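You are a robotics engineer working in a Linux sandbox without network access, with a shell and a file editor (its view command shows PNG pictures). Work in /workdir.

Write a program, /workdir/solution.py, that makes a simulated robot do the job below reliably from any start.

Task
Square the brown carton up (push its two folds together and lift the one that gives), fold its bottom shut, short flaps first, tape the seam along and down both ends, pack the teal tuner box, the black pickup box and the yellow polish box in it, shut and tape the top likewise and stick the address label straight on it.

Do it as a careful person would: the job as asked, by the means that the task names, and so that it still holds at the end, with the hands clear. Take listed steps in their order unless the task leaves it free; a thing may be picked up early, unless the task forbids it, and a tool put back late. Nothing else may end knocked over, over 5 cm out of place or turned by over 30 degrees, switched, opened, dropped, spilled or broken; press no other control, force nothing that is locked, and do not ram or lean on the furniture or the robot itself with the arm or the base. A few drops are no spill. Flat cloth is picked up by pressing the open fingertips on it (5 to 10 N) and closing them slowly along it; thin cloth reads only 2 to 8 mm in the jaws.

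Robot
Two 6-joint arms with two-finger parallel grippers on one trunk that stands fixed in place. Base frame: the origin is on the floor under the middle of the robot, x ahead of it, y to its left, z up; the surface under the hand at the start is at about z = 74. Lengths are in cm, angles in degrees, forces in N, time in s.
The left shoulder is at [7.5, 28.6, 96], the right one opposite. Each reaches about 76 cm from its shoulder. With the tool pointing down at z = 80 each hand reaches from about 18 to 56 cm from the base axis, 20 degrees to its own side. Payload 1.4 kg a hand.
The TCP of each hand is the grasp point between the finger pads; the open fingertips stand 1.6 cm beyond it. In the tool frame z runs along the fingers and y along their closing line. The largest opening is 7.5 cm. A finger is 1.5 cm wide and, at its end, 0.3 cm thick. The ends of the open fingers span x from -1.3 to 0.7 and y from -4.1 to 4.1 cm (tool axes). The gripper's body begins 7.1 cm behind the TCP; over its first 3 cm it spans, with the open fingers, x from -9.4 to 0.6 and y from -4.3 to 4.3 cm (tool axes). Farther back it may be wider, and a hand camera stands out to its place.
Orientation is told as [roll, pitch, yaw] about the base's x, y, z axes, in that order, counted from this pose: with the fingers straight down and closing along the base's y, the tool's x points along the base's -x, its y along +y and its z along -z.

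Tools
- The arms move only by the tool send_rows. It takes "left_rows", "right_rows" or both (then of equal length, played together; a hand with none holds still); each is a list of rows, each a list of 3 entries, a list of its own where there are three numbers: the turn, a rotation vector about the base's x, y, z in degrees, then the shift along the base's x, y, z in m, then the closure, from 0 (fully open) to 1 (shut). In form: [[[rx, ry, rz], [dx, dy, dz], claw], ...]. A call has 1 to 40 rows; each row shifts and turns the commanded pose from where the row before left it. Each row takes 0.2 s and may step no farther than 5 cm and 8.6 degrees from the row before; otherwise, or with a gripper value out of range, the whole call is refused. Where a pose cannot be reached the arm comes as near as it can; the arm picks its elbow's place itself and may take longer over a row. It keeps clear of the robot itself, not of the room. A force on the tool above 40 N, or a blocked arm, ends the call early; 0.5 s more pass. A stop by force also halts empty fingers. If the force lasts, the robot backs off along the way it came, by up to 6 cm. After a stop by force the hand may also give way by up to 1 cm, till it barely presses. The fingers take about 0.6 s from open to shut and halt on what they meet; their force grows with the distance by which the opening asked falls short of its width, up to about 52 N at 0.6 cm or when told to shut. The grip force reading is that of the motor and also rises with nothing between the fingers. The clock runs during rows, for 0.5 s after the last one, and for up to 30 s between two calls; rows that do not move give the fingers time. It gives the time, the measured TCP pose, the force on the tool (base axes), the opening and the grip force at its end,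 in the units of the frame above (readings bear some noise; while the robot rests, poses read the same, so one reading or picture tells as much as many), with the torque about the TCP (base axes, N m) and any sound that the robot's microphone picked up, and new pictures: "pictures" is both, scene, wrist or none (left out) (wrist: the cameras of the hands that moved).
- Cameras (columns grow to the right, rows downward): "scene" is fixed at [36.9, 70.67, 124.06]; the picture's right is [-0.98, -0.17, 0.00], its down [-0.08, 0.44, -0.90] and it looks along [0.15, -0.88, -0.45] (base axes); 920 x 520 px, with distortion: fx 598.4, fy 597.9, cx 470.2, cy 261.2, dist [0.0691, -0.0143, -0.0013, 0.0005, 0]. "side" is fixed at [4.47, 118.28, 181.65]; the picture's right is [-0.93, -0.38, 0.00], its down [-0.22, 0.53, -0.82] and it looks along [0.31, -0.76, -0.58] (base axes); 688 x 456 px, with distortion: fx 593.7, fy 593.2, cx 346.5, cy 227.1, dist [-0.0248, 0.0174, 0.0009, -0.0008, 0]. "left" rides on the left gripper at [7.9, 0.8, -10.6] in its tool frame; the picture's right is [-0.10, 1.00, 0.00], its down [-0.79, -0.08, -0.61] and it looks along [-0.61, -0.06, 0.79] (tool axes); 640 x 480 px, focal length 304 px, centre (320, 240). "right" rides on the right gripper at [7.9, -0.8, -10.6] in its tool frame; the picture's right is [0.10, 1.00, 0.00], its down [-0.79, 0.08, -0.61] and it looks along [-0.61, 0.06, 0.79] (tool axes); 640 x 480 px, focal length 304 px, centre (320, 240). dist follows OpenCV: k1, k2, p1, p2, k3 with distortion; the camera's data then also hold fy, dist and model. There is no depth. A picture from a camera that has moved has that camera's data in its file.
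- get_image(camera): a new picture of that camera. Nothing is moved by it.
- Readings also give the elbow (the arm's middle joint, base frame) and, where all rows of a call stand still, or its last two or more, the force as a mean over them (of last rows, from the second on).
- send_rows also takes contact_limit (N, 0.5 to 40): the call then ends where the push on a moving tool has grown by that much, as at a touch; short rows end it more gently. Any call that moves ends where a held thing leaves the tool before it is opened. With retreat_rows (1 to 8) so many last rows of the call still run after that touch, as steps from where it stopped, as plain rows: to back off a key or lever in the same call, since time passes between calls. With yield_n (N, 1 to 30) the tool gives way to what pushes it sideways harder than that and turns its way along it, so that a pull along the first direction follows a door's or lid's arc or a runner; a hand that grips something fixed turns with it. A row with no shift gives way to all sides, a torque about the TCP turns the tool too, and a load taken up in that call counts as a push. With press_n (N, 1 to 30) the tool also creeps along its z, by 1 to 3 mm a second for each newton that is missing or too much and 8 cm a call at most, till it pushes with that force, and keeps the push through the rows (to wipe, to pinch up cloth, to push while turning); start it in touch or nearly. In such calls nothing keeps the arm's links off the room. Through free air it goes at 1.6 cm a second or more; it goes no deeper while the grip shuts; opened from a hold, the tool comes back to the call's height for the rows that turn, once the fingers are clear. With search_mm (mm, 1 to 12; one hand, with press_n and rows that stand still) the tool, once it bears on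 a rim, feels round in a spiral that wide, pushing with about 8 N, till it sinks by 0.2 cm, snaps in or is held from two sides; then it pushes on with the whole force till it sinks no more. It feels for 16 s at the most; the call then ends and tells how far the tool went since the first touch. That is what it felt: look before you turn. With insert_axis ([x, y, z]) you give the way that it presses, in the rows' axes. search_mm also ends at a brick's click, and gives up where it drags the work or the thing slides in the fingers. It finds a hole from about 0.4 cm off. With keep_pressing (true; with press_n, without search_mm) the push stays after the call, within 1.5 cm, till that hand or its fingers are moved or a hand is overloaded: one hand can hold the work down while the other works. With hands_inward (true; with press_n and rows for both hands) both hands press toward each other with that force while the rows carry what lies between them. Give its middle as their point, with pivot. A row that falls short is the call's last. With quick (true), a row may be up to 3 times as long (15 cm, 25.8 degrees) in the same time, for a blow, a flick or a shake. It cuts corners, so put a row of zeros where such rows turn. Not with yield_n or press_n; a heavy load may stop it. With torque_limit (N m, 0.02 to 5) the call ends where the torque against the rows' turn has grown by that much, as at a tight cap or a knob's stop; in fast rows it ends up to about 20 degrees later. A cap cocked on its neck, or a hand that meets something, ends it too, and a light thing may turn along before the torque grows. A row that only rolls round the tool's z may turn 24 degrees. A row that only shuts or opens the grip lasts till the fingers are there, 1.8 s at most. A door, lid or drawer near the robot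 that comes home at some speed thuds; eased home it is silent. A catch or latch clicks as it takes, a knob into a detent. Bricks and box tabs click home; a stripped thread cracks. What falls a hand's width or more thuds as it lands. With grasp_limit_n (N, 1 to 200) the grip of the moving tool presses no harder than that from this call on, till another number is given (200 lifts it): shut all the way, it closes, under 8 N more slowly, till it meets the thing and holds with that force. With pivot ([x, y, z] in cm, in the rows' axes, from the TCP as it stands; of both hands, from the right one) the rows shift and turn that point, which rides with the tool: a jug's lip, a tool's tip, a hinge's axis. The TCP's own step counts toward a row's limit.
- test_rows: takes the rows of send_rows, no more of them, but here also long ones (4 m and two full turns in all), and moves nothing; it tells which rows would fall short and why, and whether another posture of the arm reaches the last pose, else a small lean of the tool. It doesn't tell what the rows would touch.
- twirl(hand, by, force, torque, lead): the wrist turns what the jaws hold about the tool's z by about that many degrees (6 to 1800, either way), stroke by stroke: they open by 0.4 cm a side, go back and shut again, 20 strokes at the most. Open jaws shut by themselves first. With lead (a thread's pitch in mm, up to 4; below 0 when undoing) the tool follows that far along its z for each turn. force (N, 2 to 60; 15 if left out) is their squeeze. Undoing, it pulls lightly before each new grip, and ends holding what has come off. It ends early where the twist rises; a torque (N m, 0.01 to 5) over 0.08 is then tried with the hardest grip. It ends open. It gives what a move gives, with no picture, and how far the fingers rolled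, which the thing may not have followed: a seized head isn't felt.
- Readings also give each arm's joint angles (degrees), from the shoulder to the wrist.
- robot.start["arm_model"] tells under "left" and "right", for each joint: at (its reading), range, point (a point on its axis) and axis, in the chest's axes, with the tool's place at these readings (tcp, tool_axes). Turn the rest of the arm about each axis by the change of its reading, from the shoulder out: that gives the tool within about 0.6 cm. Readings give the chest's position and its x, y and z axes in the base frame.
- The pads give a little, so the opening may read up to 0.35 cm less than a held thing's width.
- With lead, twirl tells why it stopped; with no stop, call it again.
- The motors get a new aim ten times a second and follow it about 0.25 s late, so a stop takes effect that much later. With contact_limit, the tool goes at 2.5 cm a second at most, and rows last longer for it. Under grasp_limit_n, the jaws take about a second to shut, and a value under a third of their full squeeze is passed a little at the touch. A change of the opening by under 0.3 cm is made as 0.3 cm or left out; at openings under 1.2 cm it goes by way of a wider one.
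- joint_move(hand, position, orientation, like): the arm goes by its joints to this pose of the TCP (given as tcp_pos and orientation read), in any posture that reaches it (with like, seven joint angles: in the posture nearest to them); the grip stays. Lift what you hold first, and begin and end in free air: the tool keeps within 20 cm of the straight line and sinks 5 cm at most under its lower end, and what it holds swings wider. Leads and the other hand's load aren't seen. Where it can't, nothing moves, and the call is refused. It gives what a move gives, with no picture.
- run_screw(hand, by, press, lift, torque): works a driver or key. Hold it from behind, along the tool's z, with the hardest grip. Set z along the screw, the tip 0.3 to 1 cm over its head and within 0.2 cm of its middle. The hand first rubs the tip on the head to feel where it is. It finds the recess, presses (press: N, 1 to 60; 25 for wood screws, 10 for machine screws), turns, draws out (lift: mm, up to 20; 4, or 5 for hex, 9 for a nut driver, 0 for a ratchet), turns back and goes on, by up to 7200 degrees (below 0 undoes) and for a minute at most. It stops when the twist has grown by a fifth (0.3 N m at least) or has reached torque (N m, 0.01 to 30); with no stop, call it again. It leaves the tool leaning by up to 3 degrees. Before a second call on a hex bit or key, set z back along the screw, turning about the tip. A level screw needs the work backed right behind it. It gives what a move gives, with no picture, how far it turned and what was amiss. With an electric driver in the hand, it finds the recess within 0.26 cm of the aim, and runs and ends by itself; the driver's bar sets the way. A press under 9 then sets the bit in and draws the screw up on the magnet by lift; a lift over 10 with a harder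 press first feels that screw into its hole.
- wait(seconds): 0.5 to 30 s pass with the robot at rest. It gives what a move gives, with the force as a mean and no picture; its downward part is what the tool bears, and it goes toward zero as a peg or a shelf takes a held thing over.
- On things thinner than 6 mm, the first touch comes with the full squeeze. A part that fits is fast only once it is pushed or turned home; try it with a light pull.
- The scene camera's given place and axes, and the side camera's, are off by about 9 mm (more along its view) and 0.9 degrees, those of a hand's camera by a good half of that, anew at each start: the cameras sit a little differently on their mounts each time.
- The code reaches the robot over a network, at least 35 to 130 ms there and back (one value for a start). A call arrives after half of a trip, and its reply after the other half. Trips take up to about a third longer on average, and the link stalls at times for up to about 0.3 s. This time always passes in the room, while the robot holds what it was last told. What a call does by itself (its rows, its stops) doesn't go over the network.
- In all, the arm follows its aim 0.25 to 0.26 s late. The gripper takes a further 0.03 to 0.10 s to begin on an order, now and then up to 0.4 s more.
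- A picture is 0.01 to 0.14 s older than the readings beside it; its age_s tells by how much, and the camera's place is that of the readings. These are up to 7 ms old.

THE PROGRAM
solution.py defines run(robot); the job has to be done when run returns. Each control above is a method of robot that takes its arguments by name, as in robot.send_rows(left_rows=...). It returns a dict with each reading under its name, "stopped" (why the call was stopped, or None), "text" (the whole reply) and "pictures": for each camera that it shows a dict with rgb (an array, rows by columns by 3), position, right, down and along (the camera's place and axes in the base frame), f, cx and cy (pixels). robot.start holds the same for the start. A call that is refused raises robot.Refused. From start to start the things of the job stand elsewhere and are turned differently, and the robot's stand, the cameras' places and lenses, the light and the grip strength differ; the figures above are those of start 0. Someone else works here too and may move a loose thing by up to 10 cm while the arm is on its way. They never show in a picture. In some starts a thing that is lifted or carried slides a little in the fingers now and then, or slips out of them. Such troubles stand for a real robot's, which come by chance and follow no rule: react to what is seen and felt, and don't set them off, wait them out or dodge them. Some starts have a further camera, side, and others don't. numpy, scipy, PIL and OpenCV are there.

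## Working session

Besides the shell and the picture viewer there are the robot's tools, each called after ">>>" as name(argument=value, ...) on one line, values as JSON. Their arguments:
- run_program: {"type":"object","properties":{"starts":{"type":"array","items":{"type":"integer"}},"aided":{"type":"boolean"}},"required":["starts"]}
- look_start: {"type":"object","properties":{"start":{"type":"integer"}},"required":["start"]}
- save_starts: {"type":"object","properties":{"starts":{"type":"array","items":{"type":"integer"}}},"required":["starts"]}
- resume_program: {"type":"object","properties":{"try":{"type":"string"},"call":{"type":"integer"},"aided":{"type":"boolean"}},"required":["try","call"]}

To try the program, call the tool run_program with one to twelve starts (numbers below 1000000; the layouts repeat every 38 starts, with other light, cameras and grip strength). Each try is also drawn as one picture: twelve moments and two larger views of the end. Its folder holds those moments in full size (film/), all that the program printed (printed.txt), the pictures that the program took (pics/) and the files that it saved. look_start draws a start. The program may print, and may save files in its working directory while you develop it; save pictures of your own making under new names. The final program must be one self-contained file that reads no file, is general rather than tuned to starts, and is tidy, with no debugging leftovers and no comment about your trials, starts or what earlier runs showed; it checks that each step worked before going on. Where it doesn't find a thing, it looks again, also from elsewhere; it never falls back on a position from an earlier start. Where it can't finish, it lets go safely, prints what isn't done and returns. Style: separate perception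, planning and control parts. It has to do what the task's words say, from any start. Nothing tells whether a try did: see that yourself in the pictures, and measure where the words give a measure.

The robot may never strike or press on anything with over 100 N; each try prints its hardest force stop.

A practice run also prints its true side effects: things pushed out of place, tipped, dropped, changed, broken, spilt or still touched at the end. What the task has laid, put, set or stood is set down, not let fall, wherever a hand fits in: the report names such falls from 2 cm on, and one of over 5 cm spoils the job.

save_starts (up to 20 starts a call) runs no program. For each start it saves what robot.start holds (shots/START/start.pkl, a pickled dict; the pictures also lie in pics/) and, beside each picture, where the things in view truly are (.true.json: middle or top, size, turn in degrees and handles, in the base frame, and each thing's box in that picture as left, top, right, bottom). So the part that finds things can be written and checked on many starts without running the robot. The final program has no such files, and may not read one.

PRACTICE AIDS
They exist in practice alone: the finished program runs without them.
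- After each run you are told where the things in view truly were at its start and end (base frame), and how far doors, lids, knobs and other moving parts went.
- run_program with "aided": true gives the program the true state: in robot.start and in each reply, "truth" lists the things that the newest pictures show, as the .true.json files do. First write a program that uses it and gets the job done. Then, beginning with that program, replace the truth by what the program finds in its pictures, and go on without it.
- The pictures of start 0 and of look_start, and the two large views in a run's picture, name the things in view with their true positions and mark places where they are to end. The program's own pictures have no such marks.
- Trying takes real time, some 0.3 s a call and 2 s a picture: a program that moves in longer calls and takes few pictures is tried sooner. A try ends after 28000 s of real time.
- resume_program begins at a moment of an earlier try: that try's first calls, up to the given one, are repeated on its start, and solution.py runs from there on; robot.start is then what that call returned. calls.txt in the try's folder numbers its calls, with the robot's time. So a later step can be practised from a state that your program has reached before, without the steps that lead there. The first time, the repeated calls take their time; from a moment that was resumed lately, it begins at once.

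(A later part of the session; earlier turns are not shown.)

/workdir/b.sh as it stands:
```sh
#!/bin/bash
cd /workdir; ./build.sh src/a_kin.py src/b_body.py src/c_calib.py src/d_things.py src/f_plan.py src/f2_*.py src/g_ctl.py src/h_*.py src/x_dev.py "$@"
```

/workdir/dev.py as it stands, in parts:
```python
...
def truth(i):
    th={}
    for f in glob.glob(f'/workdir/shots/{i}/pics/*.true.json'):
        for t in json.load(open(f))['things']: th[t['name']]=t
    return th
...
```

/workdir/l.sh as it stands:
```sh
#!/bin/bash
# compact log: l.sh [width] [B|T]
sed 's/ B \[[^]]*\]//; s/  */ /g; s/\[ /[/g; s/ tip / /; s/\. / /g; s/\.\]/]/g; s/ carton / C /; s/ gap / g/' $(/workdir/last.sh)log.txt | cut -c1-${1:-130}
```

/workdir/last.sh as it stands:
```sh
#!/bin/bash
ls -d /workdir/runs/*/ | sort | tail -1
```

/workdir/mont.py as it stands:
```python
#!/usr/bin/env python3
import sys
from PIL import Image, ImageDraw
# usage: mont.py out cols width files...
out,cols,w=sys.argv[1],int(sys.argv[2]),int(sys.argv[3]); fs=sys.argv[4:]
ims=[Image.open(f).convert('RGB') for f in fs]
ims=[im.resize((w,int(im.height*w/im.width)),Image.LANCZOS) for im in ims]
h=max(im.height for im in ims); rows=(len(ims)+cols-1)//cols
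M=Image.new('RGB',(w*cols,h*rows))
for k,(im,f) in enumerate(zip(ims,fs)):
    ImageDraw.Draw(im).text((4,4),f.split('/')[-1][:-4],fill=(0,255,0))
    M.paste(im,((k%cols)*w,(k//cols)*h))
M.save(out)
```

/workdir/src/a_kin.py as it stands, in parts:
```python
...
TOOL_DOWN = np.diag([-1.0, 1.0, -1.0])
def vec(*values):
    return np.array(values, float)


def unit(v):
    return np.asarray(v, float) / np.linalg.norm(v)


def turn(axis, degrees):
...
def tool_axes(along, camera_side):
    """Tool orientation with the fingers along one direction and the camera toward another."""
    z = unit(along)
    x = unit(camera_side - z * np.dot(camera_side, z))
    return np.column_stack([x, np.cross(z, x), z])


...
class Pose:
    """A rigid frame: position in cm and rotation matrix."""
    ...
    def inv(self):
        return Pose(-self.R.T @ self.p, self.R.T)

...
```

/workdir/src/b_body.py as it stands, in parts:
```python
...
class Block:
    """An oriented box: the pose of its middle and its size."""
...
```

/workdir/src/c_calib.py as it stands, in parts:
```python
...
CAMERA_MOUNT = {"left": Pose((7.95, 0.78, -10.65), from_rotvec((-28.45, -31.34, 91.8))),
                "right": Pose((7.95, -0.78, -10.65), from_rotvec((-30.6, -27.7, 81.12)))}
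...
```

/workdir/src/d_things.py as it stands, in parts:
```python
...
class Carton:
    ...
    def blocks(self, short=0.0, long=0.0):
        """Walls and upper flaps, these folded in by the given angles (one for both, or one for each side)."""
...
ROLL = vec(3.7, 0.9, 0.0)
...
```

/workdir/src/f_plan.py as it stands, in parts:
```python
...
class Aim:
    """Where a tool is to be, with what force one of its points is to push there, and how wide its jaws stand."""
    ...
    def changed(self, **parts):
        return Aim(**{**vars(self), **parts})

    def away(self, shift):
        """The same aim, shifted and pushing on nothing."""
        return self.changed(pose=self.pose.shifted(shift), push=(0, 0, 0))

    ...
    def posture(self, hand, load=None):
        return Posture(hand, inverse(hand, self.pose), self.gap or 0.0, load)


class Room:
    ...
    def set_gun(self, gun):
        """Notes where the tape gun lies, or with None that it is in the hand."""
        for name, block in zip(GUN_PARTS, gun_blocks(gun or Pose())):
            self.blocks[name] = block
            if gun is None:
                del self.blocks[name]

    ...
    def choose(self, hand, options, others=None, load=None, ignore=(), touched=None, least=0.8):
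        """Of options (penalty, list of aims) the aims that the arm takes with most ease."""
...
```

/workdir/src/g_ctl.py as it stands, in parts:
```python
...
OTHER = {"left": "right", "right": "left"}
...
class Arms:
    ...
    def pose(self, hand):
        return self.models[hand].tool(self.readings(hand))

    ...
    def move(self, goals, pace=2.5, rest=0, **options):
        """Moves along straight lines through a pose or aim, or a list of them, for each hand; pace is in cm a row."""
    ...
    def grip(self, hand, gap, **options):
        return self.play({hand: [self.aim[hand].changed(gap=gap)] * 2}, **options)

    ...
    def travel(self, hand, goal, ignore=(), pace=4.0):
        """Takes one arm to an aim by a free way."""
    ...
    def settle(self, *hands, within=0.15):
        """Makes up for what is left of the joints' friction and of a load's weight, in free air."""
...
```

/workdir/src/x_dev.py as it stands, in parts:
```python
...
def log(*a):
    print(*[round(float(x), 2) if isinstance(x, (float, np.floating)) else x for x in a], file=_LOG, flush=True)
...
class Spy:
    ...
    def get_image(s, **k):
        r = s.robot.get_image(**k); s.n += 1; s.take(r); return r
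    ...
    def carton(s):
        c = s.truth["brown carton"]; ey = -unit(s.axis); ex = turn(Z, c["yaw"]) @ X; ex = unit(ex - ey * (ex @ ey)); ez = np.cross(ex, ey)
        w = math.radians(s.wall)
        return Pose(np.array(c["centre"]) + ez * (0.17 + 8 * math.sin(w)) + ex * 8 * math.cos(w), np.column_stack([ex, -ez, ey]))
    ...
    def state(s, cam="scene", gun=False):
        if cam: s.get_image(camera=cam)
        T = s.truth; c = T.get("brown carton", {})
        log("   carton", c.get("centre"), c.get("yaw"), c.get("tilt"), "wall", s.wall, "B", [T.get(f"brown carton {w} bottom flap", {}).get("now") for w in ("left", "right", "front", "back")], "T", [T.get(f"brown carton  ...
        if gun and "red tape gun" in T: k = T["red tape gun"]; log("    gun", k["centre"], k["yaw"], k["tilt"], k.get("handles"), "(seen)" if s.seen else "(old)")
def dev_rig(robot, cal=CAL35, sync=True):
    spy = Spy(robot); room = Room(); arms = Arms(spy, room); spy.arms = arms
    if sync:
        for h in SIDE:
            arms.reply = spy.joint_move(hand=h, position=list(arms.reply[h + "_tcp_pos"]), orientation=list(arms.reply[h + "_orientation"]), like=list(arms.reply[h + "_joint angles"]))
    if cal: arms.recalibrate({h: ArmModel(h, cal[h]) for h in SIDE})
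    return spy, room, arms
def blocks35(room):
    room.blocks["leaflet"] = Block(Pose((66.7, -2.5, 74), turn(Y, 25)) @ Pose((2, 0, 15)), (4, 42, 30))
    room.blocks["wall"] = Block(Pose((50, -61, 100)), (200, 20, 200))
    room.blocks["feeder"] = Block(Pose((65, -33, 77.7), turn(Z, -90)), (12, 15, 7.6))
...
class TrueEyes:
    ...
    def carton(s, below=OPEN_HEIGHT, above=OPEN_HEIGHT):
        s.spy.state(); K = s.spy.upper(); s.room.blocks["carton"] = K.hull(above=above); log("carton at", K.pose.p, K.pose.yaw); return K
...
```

View /workdir/pics/m.png

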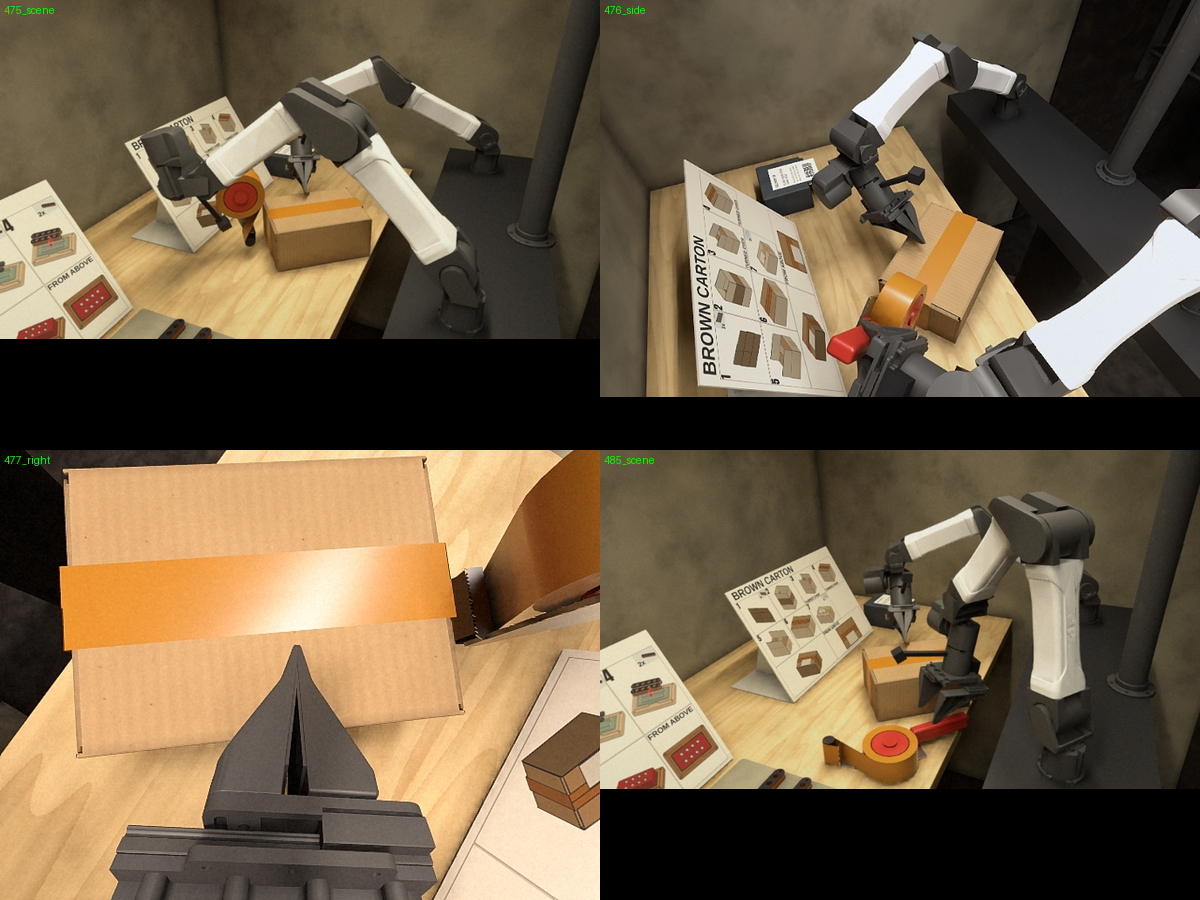

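```bash
cd /workdir; tail -1 runs/066*/calls.txt
cat >> src/f2_boxes.py <<'E'


LABEL = vec(11.4, 7.6, 0.02)
LABEL_Z = 81.5
LABEL_HOLD = vec(-LABEL[0] / 2 + 1.0, 0.0, 0.0)
PAD = vec(0.0, 0.0, 0.6)


def label_grasp(pitch, camera, swing=0):
    """The tool's pose in the label's frame, whose x leads from the free end along it. The jaws stand one over the other."""
    axes = turn(Z, swing) @ turn(Y, pitch) @ tool_axes(X, camera * Y)
    return Pose(LABEL_HOLD - axes @ PAD, axes)


def peel_options(label):
    """Ways to take the label by its free end and draw it off the feeder."""
    for pitch, camera, swing in itertools.product((10, 20, 30), (1, -1), (0, -15, 15, -30, 30)):
        around = Aim(label @ label_grasp(pitch, camera, swing), point=PAD, gap=2.4)
        along, held = label.R[:, 0], around.changed(gap=0.0)
        yield pitch / 40 + abs(swing) / 40, [around.away(-around.pose.R[:, 2] * 4), around, held.away(Z * 1.5 - along * 2), held.away(Z * 8 - along * 6)]
E
cat >> src/x_dev.py <<'E'
    def label(s):
        t = s.spy.truth["address label"]; return Pose(t["centre"], turn(Z, t["yaw"] + 90))
def look_at(spy, room, arms, hand, point, direction, dist, ignore=()):
    opts = []
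    for a, b, roll in itertools.product((0, -20, 20, -40, 40), (0, -15, 15, -30), range(0, 360, 30)):
        d = turn(Z, a) @ turn(np.cross(Z, direction), b) @ unit(direction)
        R = tool_axes(d, np.cross(d, Z)) @ turn(Z, roll) @ turn(X, -15)
        opts.append(((abs(a) + abs(b)) / 40, [Aim(Pose(point - d * dist, R) @ CAMERA_MOUNT[hand].inv(), gap=arms.opening[hand])]))
    a = room.choose(hand, opts, arms.posture(OTHER[hand]), ignore=ignore, least=2.0)[0]
    arms.travel(hand, a); spy.state(hand)
E
cat > exp/e36.py <<'E'
PARK = Pose((37, 27, 76.9), turn(Z, 47)) @ Pose(-ROLL)
def run(robot):
    spy, room, arms = dev_rig(robot); blocks35(room); eyes = TrueEyes(spy, arms); room.set_gun(PARK)
    K = eyes.carton(above=5.5); ex = K.pose.R[:, 0]
    look_at(spy, room, arms, "right", K.pose(-11.3, 0, 2), ex - Z * 0.8, 18)
    look_at(spy, room, arms, "left", K.pose(11.3, 0, 2), -ex - Z * 0.8, 20)
    L = eyes.label(); room.blocks["feeder"] = Block(L @ Pose((2.6, 0, -3.8)), (11.8, 12, 7.4))
    look_at(spy, room, arms, "right", L(-4, 0, 0), L.R @ vec(1, 0.3, -0.6), 16)
    A = room.choose("right", peel_options(L), arms.posture("left"), ignore=("feeder",)); log("peel", room.last_ease, L.R.T @ A[1].pose.R[:, 2], L.R.T @ A[1].pose.R[:, 0])
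    arms.travel("left", Aim(Pose((36, 8, 102), turn(Z, -60) @ turn(Y, -40) @ TOOL_DOWN)))
    arms.travel("right", A[0]); arms.settle("right"); arms.move({"right": A[1]}, 0.8); arms.settle("right"); spy.state("right")
    def tell(cams=("right",)):
        for c in cams: spy.get_image(camera=c)
        t = spy.truth["address label"]; log("label", t["centre"], t["yaw"], t["tilt"], t.get("foot_top_z"), "in tool", arms.pose("right").inv()(vec(*t["centre"])))
    arms.grip("right", 0.0); tell()
    arms.move({"right": A[2]}, 0.5); tell(("right", "scene"))
    arms.move({"right": A[3]}, 0.8); tell(("right", "scene", "side", "left"))
E
./b.sh exp/e36.py; python3 mock.py runs/066_start35 2>&1 | tail -3;  grep -v "^#\|carton \[" /tmp/mock/log.txt | cut -c1-200
```

```text
422 638.4 s get_image
mock ok; robot time 27 cpu 1
carton at [41.36  3.11 79.2 ] 36.9
peel 3.5 [ 0.94 -0.   -0.34] [-0.  1.  0.]
label [62.9, -34.2, 81.5] -91.1 0 [81.4, 81.6] in tool [-0.01  1.72  4.96]
label [62.9, -34.2, 81.5] -91.1 0 [81.4, 81.6] in tool [-0.08  0.56  7.48]
label [62.9, -34.2, 81.5] -91.1 0 [81.4, 81.6] in tool [-0.13 -3.76 13.49]
```

>>> resume_program(try="runs/066_start35", call=422, aided=true)

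```text
start 35: the program ran to its end; ended at 670 s after 24 calls; force stops 0; side effects: post label is still touched; picture: runs/067_start35/film.png
truly, at the start (base frame, cm): brown carton middle [46.5, 5.5, 74.2], turned -90.0 degrees; teal tuner box middle [42.6, -37.8, 76.0], turned 83.0 degrees; brown carton inside top [42.0, 5.5, 82.3], turned -90.0 degrees; black pickup box middle [34.5, -32.0, 75.7], turned -90.0 degrees; yellow polish box middle [48.4, -27.3, 75.7], turned 3.0 degrees; address label middle [63.5, -33.0, 81.5], turned -90.0 degrees; brown carton front bottom flap middle [37.4, 5.5, 74.2], turned to 0.0 degrees (shut 90.0, open 0.0); brown carton left bottom flap middle [37.8, 8.5, 74.8], turned to 0.0 degrees (shut 90.0, open 0.0); brown carton back bottom flap middle [37.4, -10.5, 75.1], turned to 0.0 degrees (shut 90.0, open 0.0); brown carton left wall middle [46.5, 8.5, 74.8], turned to 2.0 degrees (shut 90.0, open 0.0); brown carton back wall middle [46.5, -10.5, 75.1], turned to 178.0 degrees (shut 90.0, open 0.0); brown carton back top flap middle [55.6, -10.5, 75.1], turned to 0.0 degrees (shut 90.0, open 0.0); brown carton left top flap middle [55.2, 8.5, 74.8], turned to 0.0 degrees (shut 90.0, open 0.0); brown carton front top flap middle [55.6, 5.5, 74.2], turned to 0.0 degrees (shut 90.0, open 0.0); red tape gun middle [48.9, 27.2, 76.9], turned 5.0 degrees; label feeder middle [66.1, -33.0, 77.7], turned -90.0 degrees
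truly, at the end (base frame, cm): brown carton middle [46.4, -2.5, 79.2], turned -142.0 degrees; address label middle [56.7, -32.9, 86.7], turned -90.0 degrees; brown carton back top flap middle [38.8, 7.1, 84.3], turned to 90.2 degrees (shut 90.0, open 0.0); label feeder middle [66.1, -33.0, 77.7], turned -90.0 degrees; brown carton right top flap middle [35.8, -0.5, 83.9], turned to 90.0 degrees (shut 90.0, open 0.0); brown carton front top flap middle [43.9, 0.7, 84.3], turned to 90.3 degrees (shut 90.0, open 0.0); brown carton left top flap middle [47.0, 8.3, 83.9], turned to 90.0 degrees (shut 90.0, open 0.0); brown carton back wall middle [36.3, 10.3, 79.2], turned to 90.3 degrees (shut 90.0, open 0.0); brown carton right wall middle [32.6, -3.0, 79.2], turned to 89.7 degrees (shut 90.0, open 0.0); brown carton left wall middle [50.2, 10.8, 79.2], turned to 89.7 degrees (shut 90.0, open 0.0); brown carton back bottom flap middle [38.8, 7.1, 74.2], turned to 90.0 degrees (shut 90.0, open 0.0); red tape gun middle [35.0, 24.7, 76.9], turned 48.0 degrees; leaflet middle [76.4, -2.5, 87.3], turned -90.0 degrees
truly, parts that move: brown carton front bottom flap turns from 90 (shut) to 0 (open) degrees: 0 at the start, 0 to 90 on the way, 90 at the end; brown carton left bottom flap turns from 90 (shut) to 0 (open) degrees: 0 at the start, 0 to 0 on the way, 0 at the end; brown carton back bottom flap turns from 90 (shut) to 0 (open) degrees: 0 at the start, 0 to 90 on the way, 90 at the end; brown carton left wall turns from 90 (shut) to 0 (open) degrees: 2 at the start, 2 to 89.7 on the way, 89.7 at the end; brown carton back wall turns from 90 (shut) to 0 (open) degrees: 178 at the start, 90.3 to 178 on the way, 90.3 at the end; brown carton back top flap turns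 from 90 (shut) to 0 (open) degrees: 0 at the start, 0 to 90.3 on the way, 90.2 at the end; brown carton left top flap turns from 90 (shut) to 0 (open) degrees: 0 at the start, 0 to 93.6 on the way, 90 at the end; brown carton front top flap turns from 90 (shut) to 0 (open) degrees: 0 at the start, -0.1 to 90.3 on the way, 90.3 at the end
```

```bash
cd /workdir && ./l.sh | tail -30 && ls runs/067_start35/pics | tail -20 && wc -l src/*.py
```

```text
 C [46.3, -3.4, 79.2] -143.1 90 wall 89.7 T [90.0, 90.0, 90.3, 90.2]
carton at [41.36 3.11 79.2 ] 36.9
#4 t646 r [31.79 -7.69 83.28] [52 18 -39] F [-2 0 2] g0.0 
 C [46.3, -3.4, 79.2] -143.1 90 wall 89.7 T [90.0, 90.0, 90.3, 90.2]
#6 t649 l [50.9 12.41 87.03] [-3 -28 -97] F [-7 2 0] g5.98 
 C [46.3, -3.4, 79.2] -143.1 90 wall 89.7 T [90.0, 90.0, 90.3, 90.2]
#8 t654 r [58.39 -32.77 84.49] [-27 -32 42] F [-5 -1 0] g0.0 
 C [46.3, -3.4, 79.2] -143.1 90 wall 89.7 T [90.0, 90.0, 90.3, 90.2]
peel 3.5 [0.94 -0 -0.34] [-0 1 0]
#10 t657 l [36.67 6.88 101.12] [0 -40 -60] F [0 0 -1] g5.98 
#11 t661 r [55.35 -34.32 82.59] [70 -0 -91] F [-0 0 0] g2.4 
#12 t663 r [59.23 -34.37 81.31] [70 0 -91] F [-3 1 2] g2.4 
#13 t664 r [59.12 -34.37 81.03] [70 0 -91] F [-0 -1 -0] g2.4 
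 C [46.3, -3.4, 79.2] -143.1 90 wall 89.7 T [90.0, 90.0, 90.3, 90.2]
#15 t665 r [59.51 -34.49 82.09] [72 -0 -91] F [-4 0 4] g0.02 
label [63.2, -34.4, 82.1] -91.1 0 [81.5, 82.7] in tool [-0.13 1.15 5.1 ]
#17 t667 r [57.14 -34.38 82.78] [70 -0 -91] F [1 -0 -3] g0.02 
label [60.8, -34.1, 82.4] -91.1 7 [81.5, 83.3] in tool [0.07 0.87 5.17]
#20 t670 r [53.1 -34.37 89.08] [70 0 -91] F [3 -0 -2] g0.02 
label [56.1, -34.0, 86.7] -91.1 34 [83.7, 89.6] in tool [0.14 -1.22 5.22]
496_left.json
496_left.png
498_right.json
498_right.png
503_right.json
503_right.png
505_right.json
505_right.png
507_right.json
507_right.png
508_scene.json
508_scene.png
510_right.json
510_right.png
511_scene.json
511_scene.png
512_side.json
512_side.png
513_left.json
513_left.png
  158 src/a_kin.py
   72 src/b_body.py
  201 src/c_calib.py
   60 src/d_things.py
   63 src/f2_boxes.py
   49 src/f2_clamp.py
   95 src/f2_flaps.py
   64 src/f2_gun.py
  150 src/f_plan.py
  164 src/g_ctl.py
  167 src/h_job.py
  110 src/x_dev.py
 1353 total
```

```bash
cd /workdir && cat exp/e36.py && cat src/h_job.py
```

```text
PARK = Pose((37, 27, 76.9), turn(Z, 47)) @ Pose(-ROLL)
def run(robot):
    spy, room, arms = dev_rig(robot); blocks35(room); eyes = TrueEyes(spy, arms); room.set_gun(PARK)
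    K = eyes.carton(above=5.5); ex = K.pose.R[:, 0]
    look_at(spy, room, arms, "right", K.pose(-11.3, 0, 2), ex - Z * 0.8, 18)
    look_at(spy, room, arms, "left", K.pose(11.3, 0, 2), -ex - Z * 0.8, 20)
    L = eyes.label(); room.blocks["feeder"] = Block(L @ Pose((2.6, 0, -3.8)), (11.8, 12, 7.4))
    look_at(spy, room, arms, "right", L(-4, 0, 0), L.R @ vec(1, 0.3, -0.6), 16)
    A = room.choose("right", peel_options(L), arms.posture("left"), ignore=("feeder",)); log("peel", room.last_ease, L.R.T @ A[1].pose.R[:, 2], L.R.T @ A[1].pose.R[:, 0])
    arms.travel("left", Aim(Pose((36, 8, 102), turn(Z, -60) @ turn(Y, -40) @ TOOL_DOWN)))
    arms.travel("right", A[0]); arms.settle("right"); arms.move({"right": A[1]}, 0.8); arms.settle("right"); spy.state("right")
    def tell(cams=("right",)):
        for c in cams: spy.get_image(camera=c)
        t = spy.truth["address label"]; log("label", t["centre"], t["yaw"], t["tilt"], t.get("foot_top_z"), "in tool", arms.pose("right").inv()(vec(*t["centre"])))
    arms.grip("right", 0.0); tell()
    arms.move({"right": A[2]}, 0.5); tell(("right", "scene"))
    arms.move({"right": A[3]}, 0.8); tell(("right", "scene", "side", "left"))


# ---------------------------------------------------------------- control: the steps of the job

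REST = {hand: Aim(Pose((30, 24 * SIDE[hand], 102), turn(Y, -10) @ TOOL_DOWN)) for hand in SIDE}
BOX_GRIP = 25.0
FULL_GRIP = 200.0


class Handling:
    """Carries the carton and the boxes."""

    def __init__(self, arms, eyes):
        self.arms, self.eyes, self.room = arms, eyes, arms.room

    def clamp(self, lines):
        """Presses the carton between both hands and takes it through the given places."""
        arms = self.arms
        touched = [[swept_by(line)] for line in lines[:1] * 3 + lines + lines[-1:] * 2]
        aims = {hand: self.room.choose(hand, clamp_options(hand, lines), ignore=CARTON, touched=touched) for hand in SIDE}

        def go(part, pace):
            if not arms.move({hand: aims[hand][part] for hand in SIDE}, pace):
                raise Trouble("the arms were stopped while they held the carton")

        for hand in SIDE:
            arms.travel(hand, aims[hand][0])
        go(1, 1.2)
        arms.settle(*SIDE)
        go(slice(2, 4), 0.4)
        for k in range(4, 3 + len(lines)): go(k, 1.0); self.eyes.peek()
        go(slice(-2, None), 0.7)

    def pack(self, carton, name):
        arms, room = self.arms, self.room
        box = self.eyes.box(name)
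        others = [room.blocks[other] for other in BOXES if other != name and other in room.blocks]
        best = None
        for penalty, grasp in sorted(box_grasps(box.size), key=lambda option: option[0]):
            try:
                pick = room.choose("right", pick_options(box, grasp), arms.posture("left"), ignore=BOXES, touched=[others] * 3, least=0.2)
                ease = room.last_ease
                place = room.choose("right", berth_options(carton, name, grasp), arms.posture("left"), ignore=CARTON, touched=[carton.blocks()] * 10)
            except Trouble:
                continue
            log("pack", name, "grasp", grasp.p, grasp.R[:, 2], ease, room.last_ease, to_rpy(pick[1].pose.R))
            break
        else:
            raise Trouble(f"the {name} is out of reach")
        arms.travel("right", pick[0])
        arms.move({"right": pick[1]}, 1.2)
        arms.settle("right")
        arms.grip("right", 0.0, grasp_limit_n=BOX_GRIP)
        del room.blocks[name]
        arms.load["right"] = placed(box_balls(box.size), grasp.inv())
        arms.move({"right": pick[2].changed(gap=0.0)}, 1.5); self.eyes.peek("right"); log("felt", arms.felt("right"), self.eyes.held(name, grasp))
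        down = [aim.changed(gap=0.0) for aim in place[:5]]
        arms.travel("right", down[0])
        arms.move({"right": down[1:4]}, 1.5)
        arms.settle("right"); self.eyes.peek("right")
        arms.move({"right": down[4].changed(push=-Z * 3)}, 0.5)
        arms.grip("right", place[5].gap + 0.2); self.eyes.peek("right")
        arms.load["right"] = None
        arms.move({"right": place[5:]}, 1.5); self.eyes.peek("right"); log("in carton", carton.pose.inv()(self.eyes.spy.truth[name]["centre"]), self.eyes.spy.truth[name])


class Folding:
    """Folds the four flaps of the carton's upper end in and holds them down."""

    def __init__(self, arms, eyes):
        self.arms, self.eyes, self.room = arms, eyes, arms.room

    def short_flaps(self):
        """Folds both short flaps; the open left hand is left holding them with a fingertip on each."""
        arms, carton = self.arms, self.eyes.carton()
        left, right = plan_short_flaps(self.room, carton)
        arms.travel("left", left[0])
        arms.travel("right", right[0])
        arms.move({"left": left[1], "right": right[1]})
        arms.settle(*SIDE)
        arms.move({"left": left[2:], "right": right[2:]}, 1.0); self.eyes.peek()
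        arms.move({"left": [left[5].away(0), left[4].away(0), left[3].away(Z), span_aim(carton, 28, 0)]}, 1.2)
        arms.settle("left"); self.eyes.peek()
        arms.move({"left": [span_aim(carton, *station) for station in ((45, 0.2), (60, 0.5), (76, 0.9), (93, 1.0))]}, 1.0)
        seam = carton.pose.R[:, 0]
        arms.move({"left": arms.aim["left"].changed(push=-Z * 6, point=vec(0.7, 0, 1.6)),
                   "right": [right[7].away(shift) for shift in (0, Z * 2 - seam * 2, Z * 9 - seam * 6)]}, 1.5)

    def long_flaps(self):
        """Bends the far long flap over the short ones and then the near one; both stay about half shut."""
        arms, carton = self.arms, self.eyes.carton()
        far = plan_far_flap(self.room, carton, arms.posture("left"))
        arms.travel("right", far[0])
        arms.move({"right": far[1]}, 1.2)
        arms.settle("right")
        arms.grip("right", 0.0, grasp_limit_n=FULL_GRIP)
        arms.move({"right": far[3:5]}, 1.0)
        arms.withdraw("left", 12)
        arms.move({"right": [far[5], far[5].changed(gap=far[6].gap)] + far[6:]}, 1.0); self.eyes.peek()
        arms.move({"right": [far[6].away(0), far[5].changed(gap=far[6].gap), far[5]]}, 1.0)
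        carton = self.eyes.carton()
        near = plan_near_flap(self.room, carton, arms.posture("right"))
        arms.travel("left", near[0])
        arms.move({"left": near[1]}, 1.2)
        arms.settle("left")
        yielding = [far[5]] * 6 + [far[5].toward(far[4], 0.5)]
        against = [aim.changed(push=aim.push - other.push * vec(0.9, 0.9, 0)) for aim, other in zip(yielding, near[2:])]
        arms.move({"left": near[2:], "right": against}, 0.8); self.eyes.peek()
        arms.move({"left": [aim.away(0) for aim in near[7:4:-1]] + [near[5].away(Z * 4 + carton.pose.R[:, 1] * 2)]}, 1.5)
        arms.move({"right": far[4].changed(gap=3.0).away(0)}, rest=1)
        arms.withdraw("right", 5)

    def hold_down(self):
        """Presses both long flaps flat with the right hand and leaves it there."""
        arms, carton = self.arms, self.eyes.carton(above=12)
        arms.travel("left", REST["left"])
        aims = plan_hold(self.room, carton); log("fin", self.room.last_ease, carton.pose.inv()(aims[-1].place), carton.pose.R.T @ aims[-1].pose.R[:, 2])
        arms.travel("right", aims[0])
        arms.settle("right")
        arms.move({"right": aims[1:5]}, 0.8)
        return aims[5:]


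class Taping:
    """Works the tape gun."""

    def __init__(self, arms, eyes):
        self.arms, self.eyes, self.room = arms, eyes, arms.room

    def lay_down(self, place):
        arms = self.arms
        aim = Aim(place @ TAPING_GRASP, gap=0.0)
        arms.travel("left", aim.away(Z * 5))
        arms.settle("left")
        arms.move({"left": aim.changed(push=-Z * 3)}, 0.8)
        arms.weight["left"], arms.load["left"] = (0.0, FINGERTIP), None
        arms.move({"left": aim.changed(gap=6.0)}, rest=2)
        arms.move({"left": aim.changed(gap=6.0).away(Z * 6)}, 1.5)
        self.room.set_gun(place)

    def pick_up(self):
        arms, gun = self.arms, self.eyes.gun()
        aim = Aim(gun @ TAPING_GRASP, gap=6.0)
        arms.travel("left", aim.away(Z * 6))
        arms.move({"left": aim}, 1.5)
        arms.settle("left")
        arms.grip("left", 0.0, grasp_limit_n=FULL_GRIP)
        self.room.set_gun(None)
        arms.load["left"], arms.weight["left"] = gun_load(TAPING_GRASP), (GUN_WEIGHT, TAPING_GRASP.inv()(GUN_MIDDLE))
        arms.move({"left": arms.aim["left"].away(Z * 7)}, 1.2)

    def stroke(self, aims, pace=0.7):
        """Rolls the gun through some aims; returns how often the tape was heard to come off the roll."""
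        self.arms.move({"left": aims}, pace); self.eyes.peek(None); log("   heard", self.arms.reply.get("heard"), self.eyes.roller())
        return str(self.arms.reply.get("heard")).count("rip")

    def tape(self, carton, aside):
        arms, strokes = self.arms, taping_strokes(carton)
        arms.travel("left", strokes["near"][0])
        arms.move({"left": strokes["near"][1]}, 1.0)
        arms.settle("left")
        for name in ("start", "up", "over"):
            self.stroke(strokes[name])
        arms.move({"right": aside}, 1.0)
        for name in ("along", "down", "cut"):
            self.stroke(strokes[name])
        arms.move({"right": aside[1]}, 1.5)
```

```bash
cd /workdir && ls runs/067_start35/pics | grep png | tail -14; cd runs/067_start35/pics && python ../../../mont.py /workdir/pics/m.png 3 530 $(ls *.png | tail -12)
```

```text
489_scene.png
492_scene.png
494_right.png
496_left.png
498_right.png
503_right.png
505_right.png
507_right.png
508_scene.png
510_right.png
511_scene.png
512_side.png
513_left.png
```

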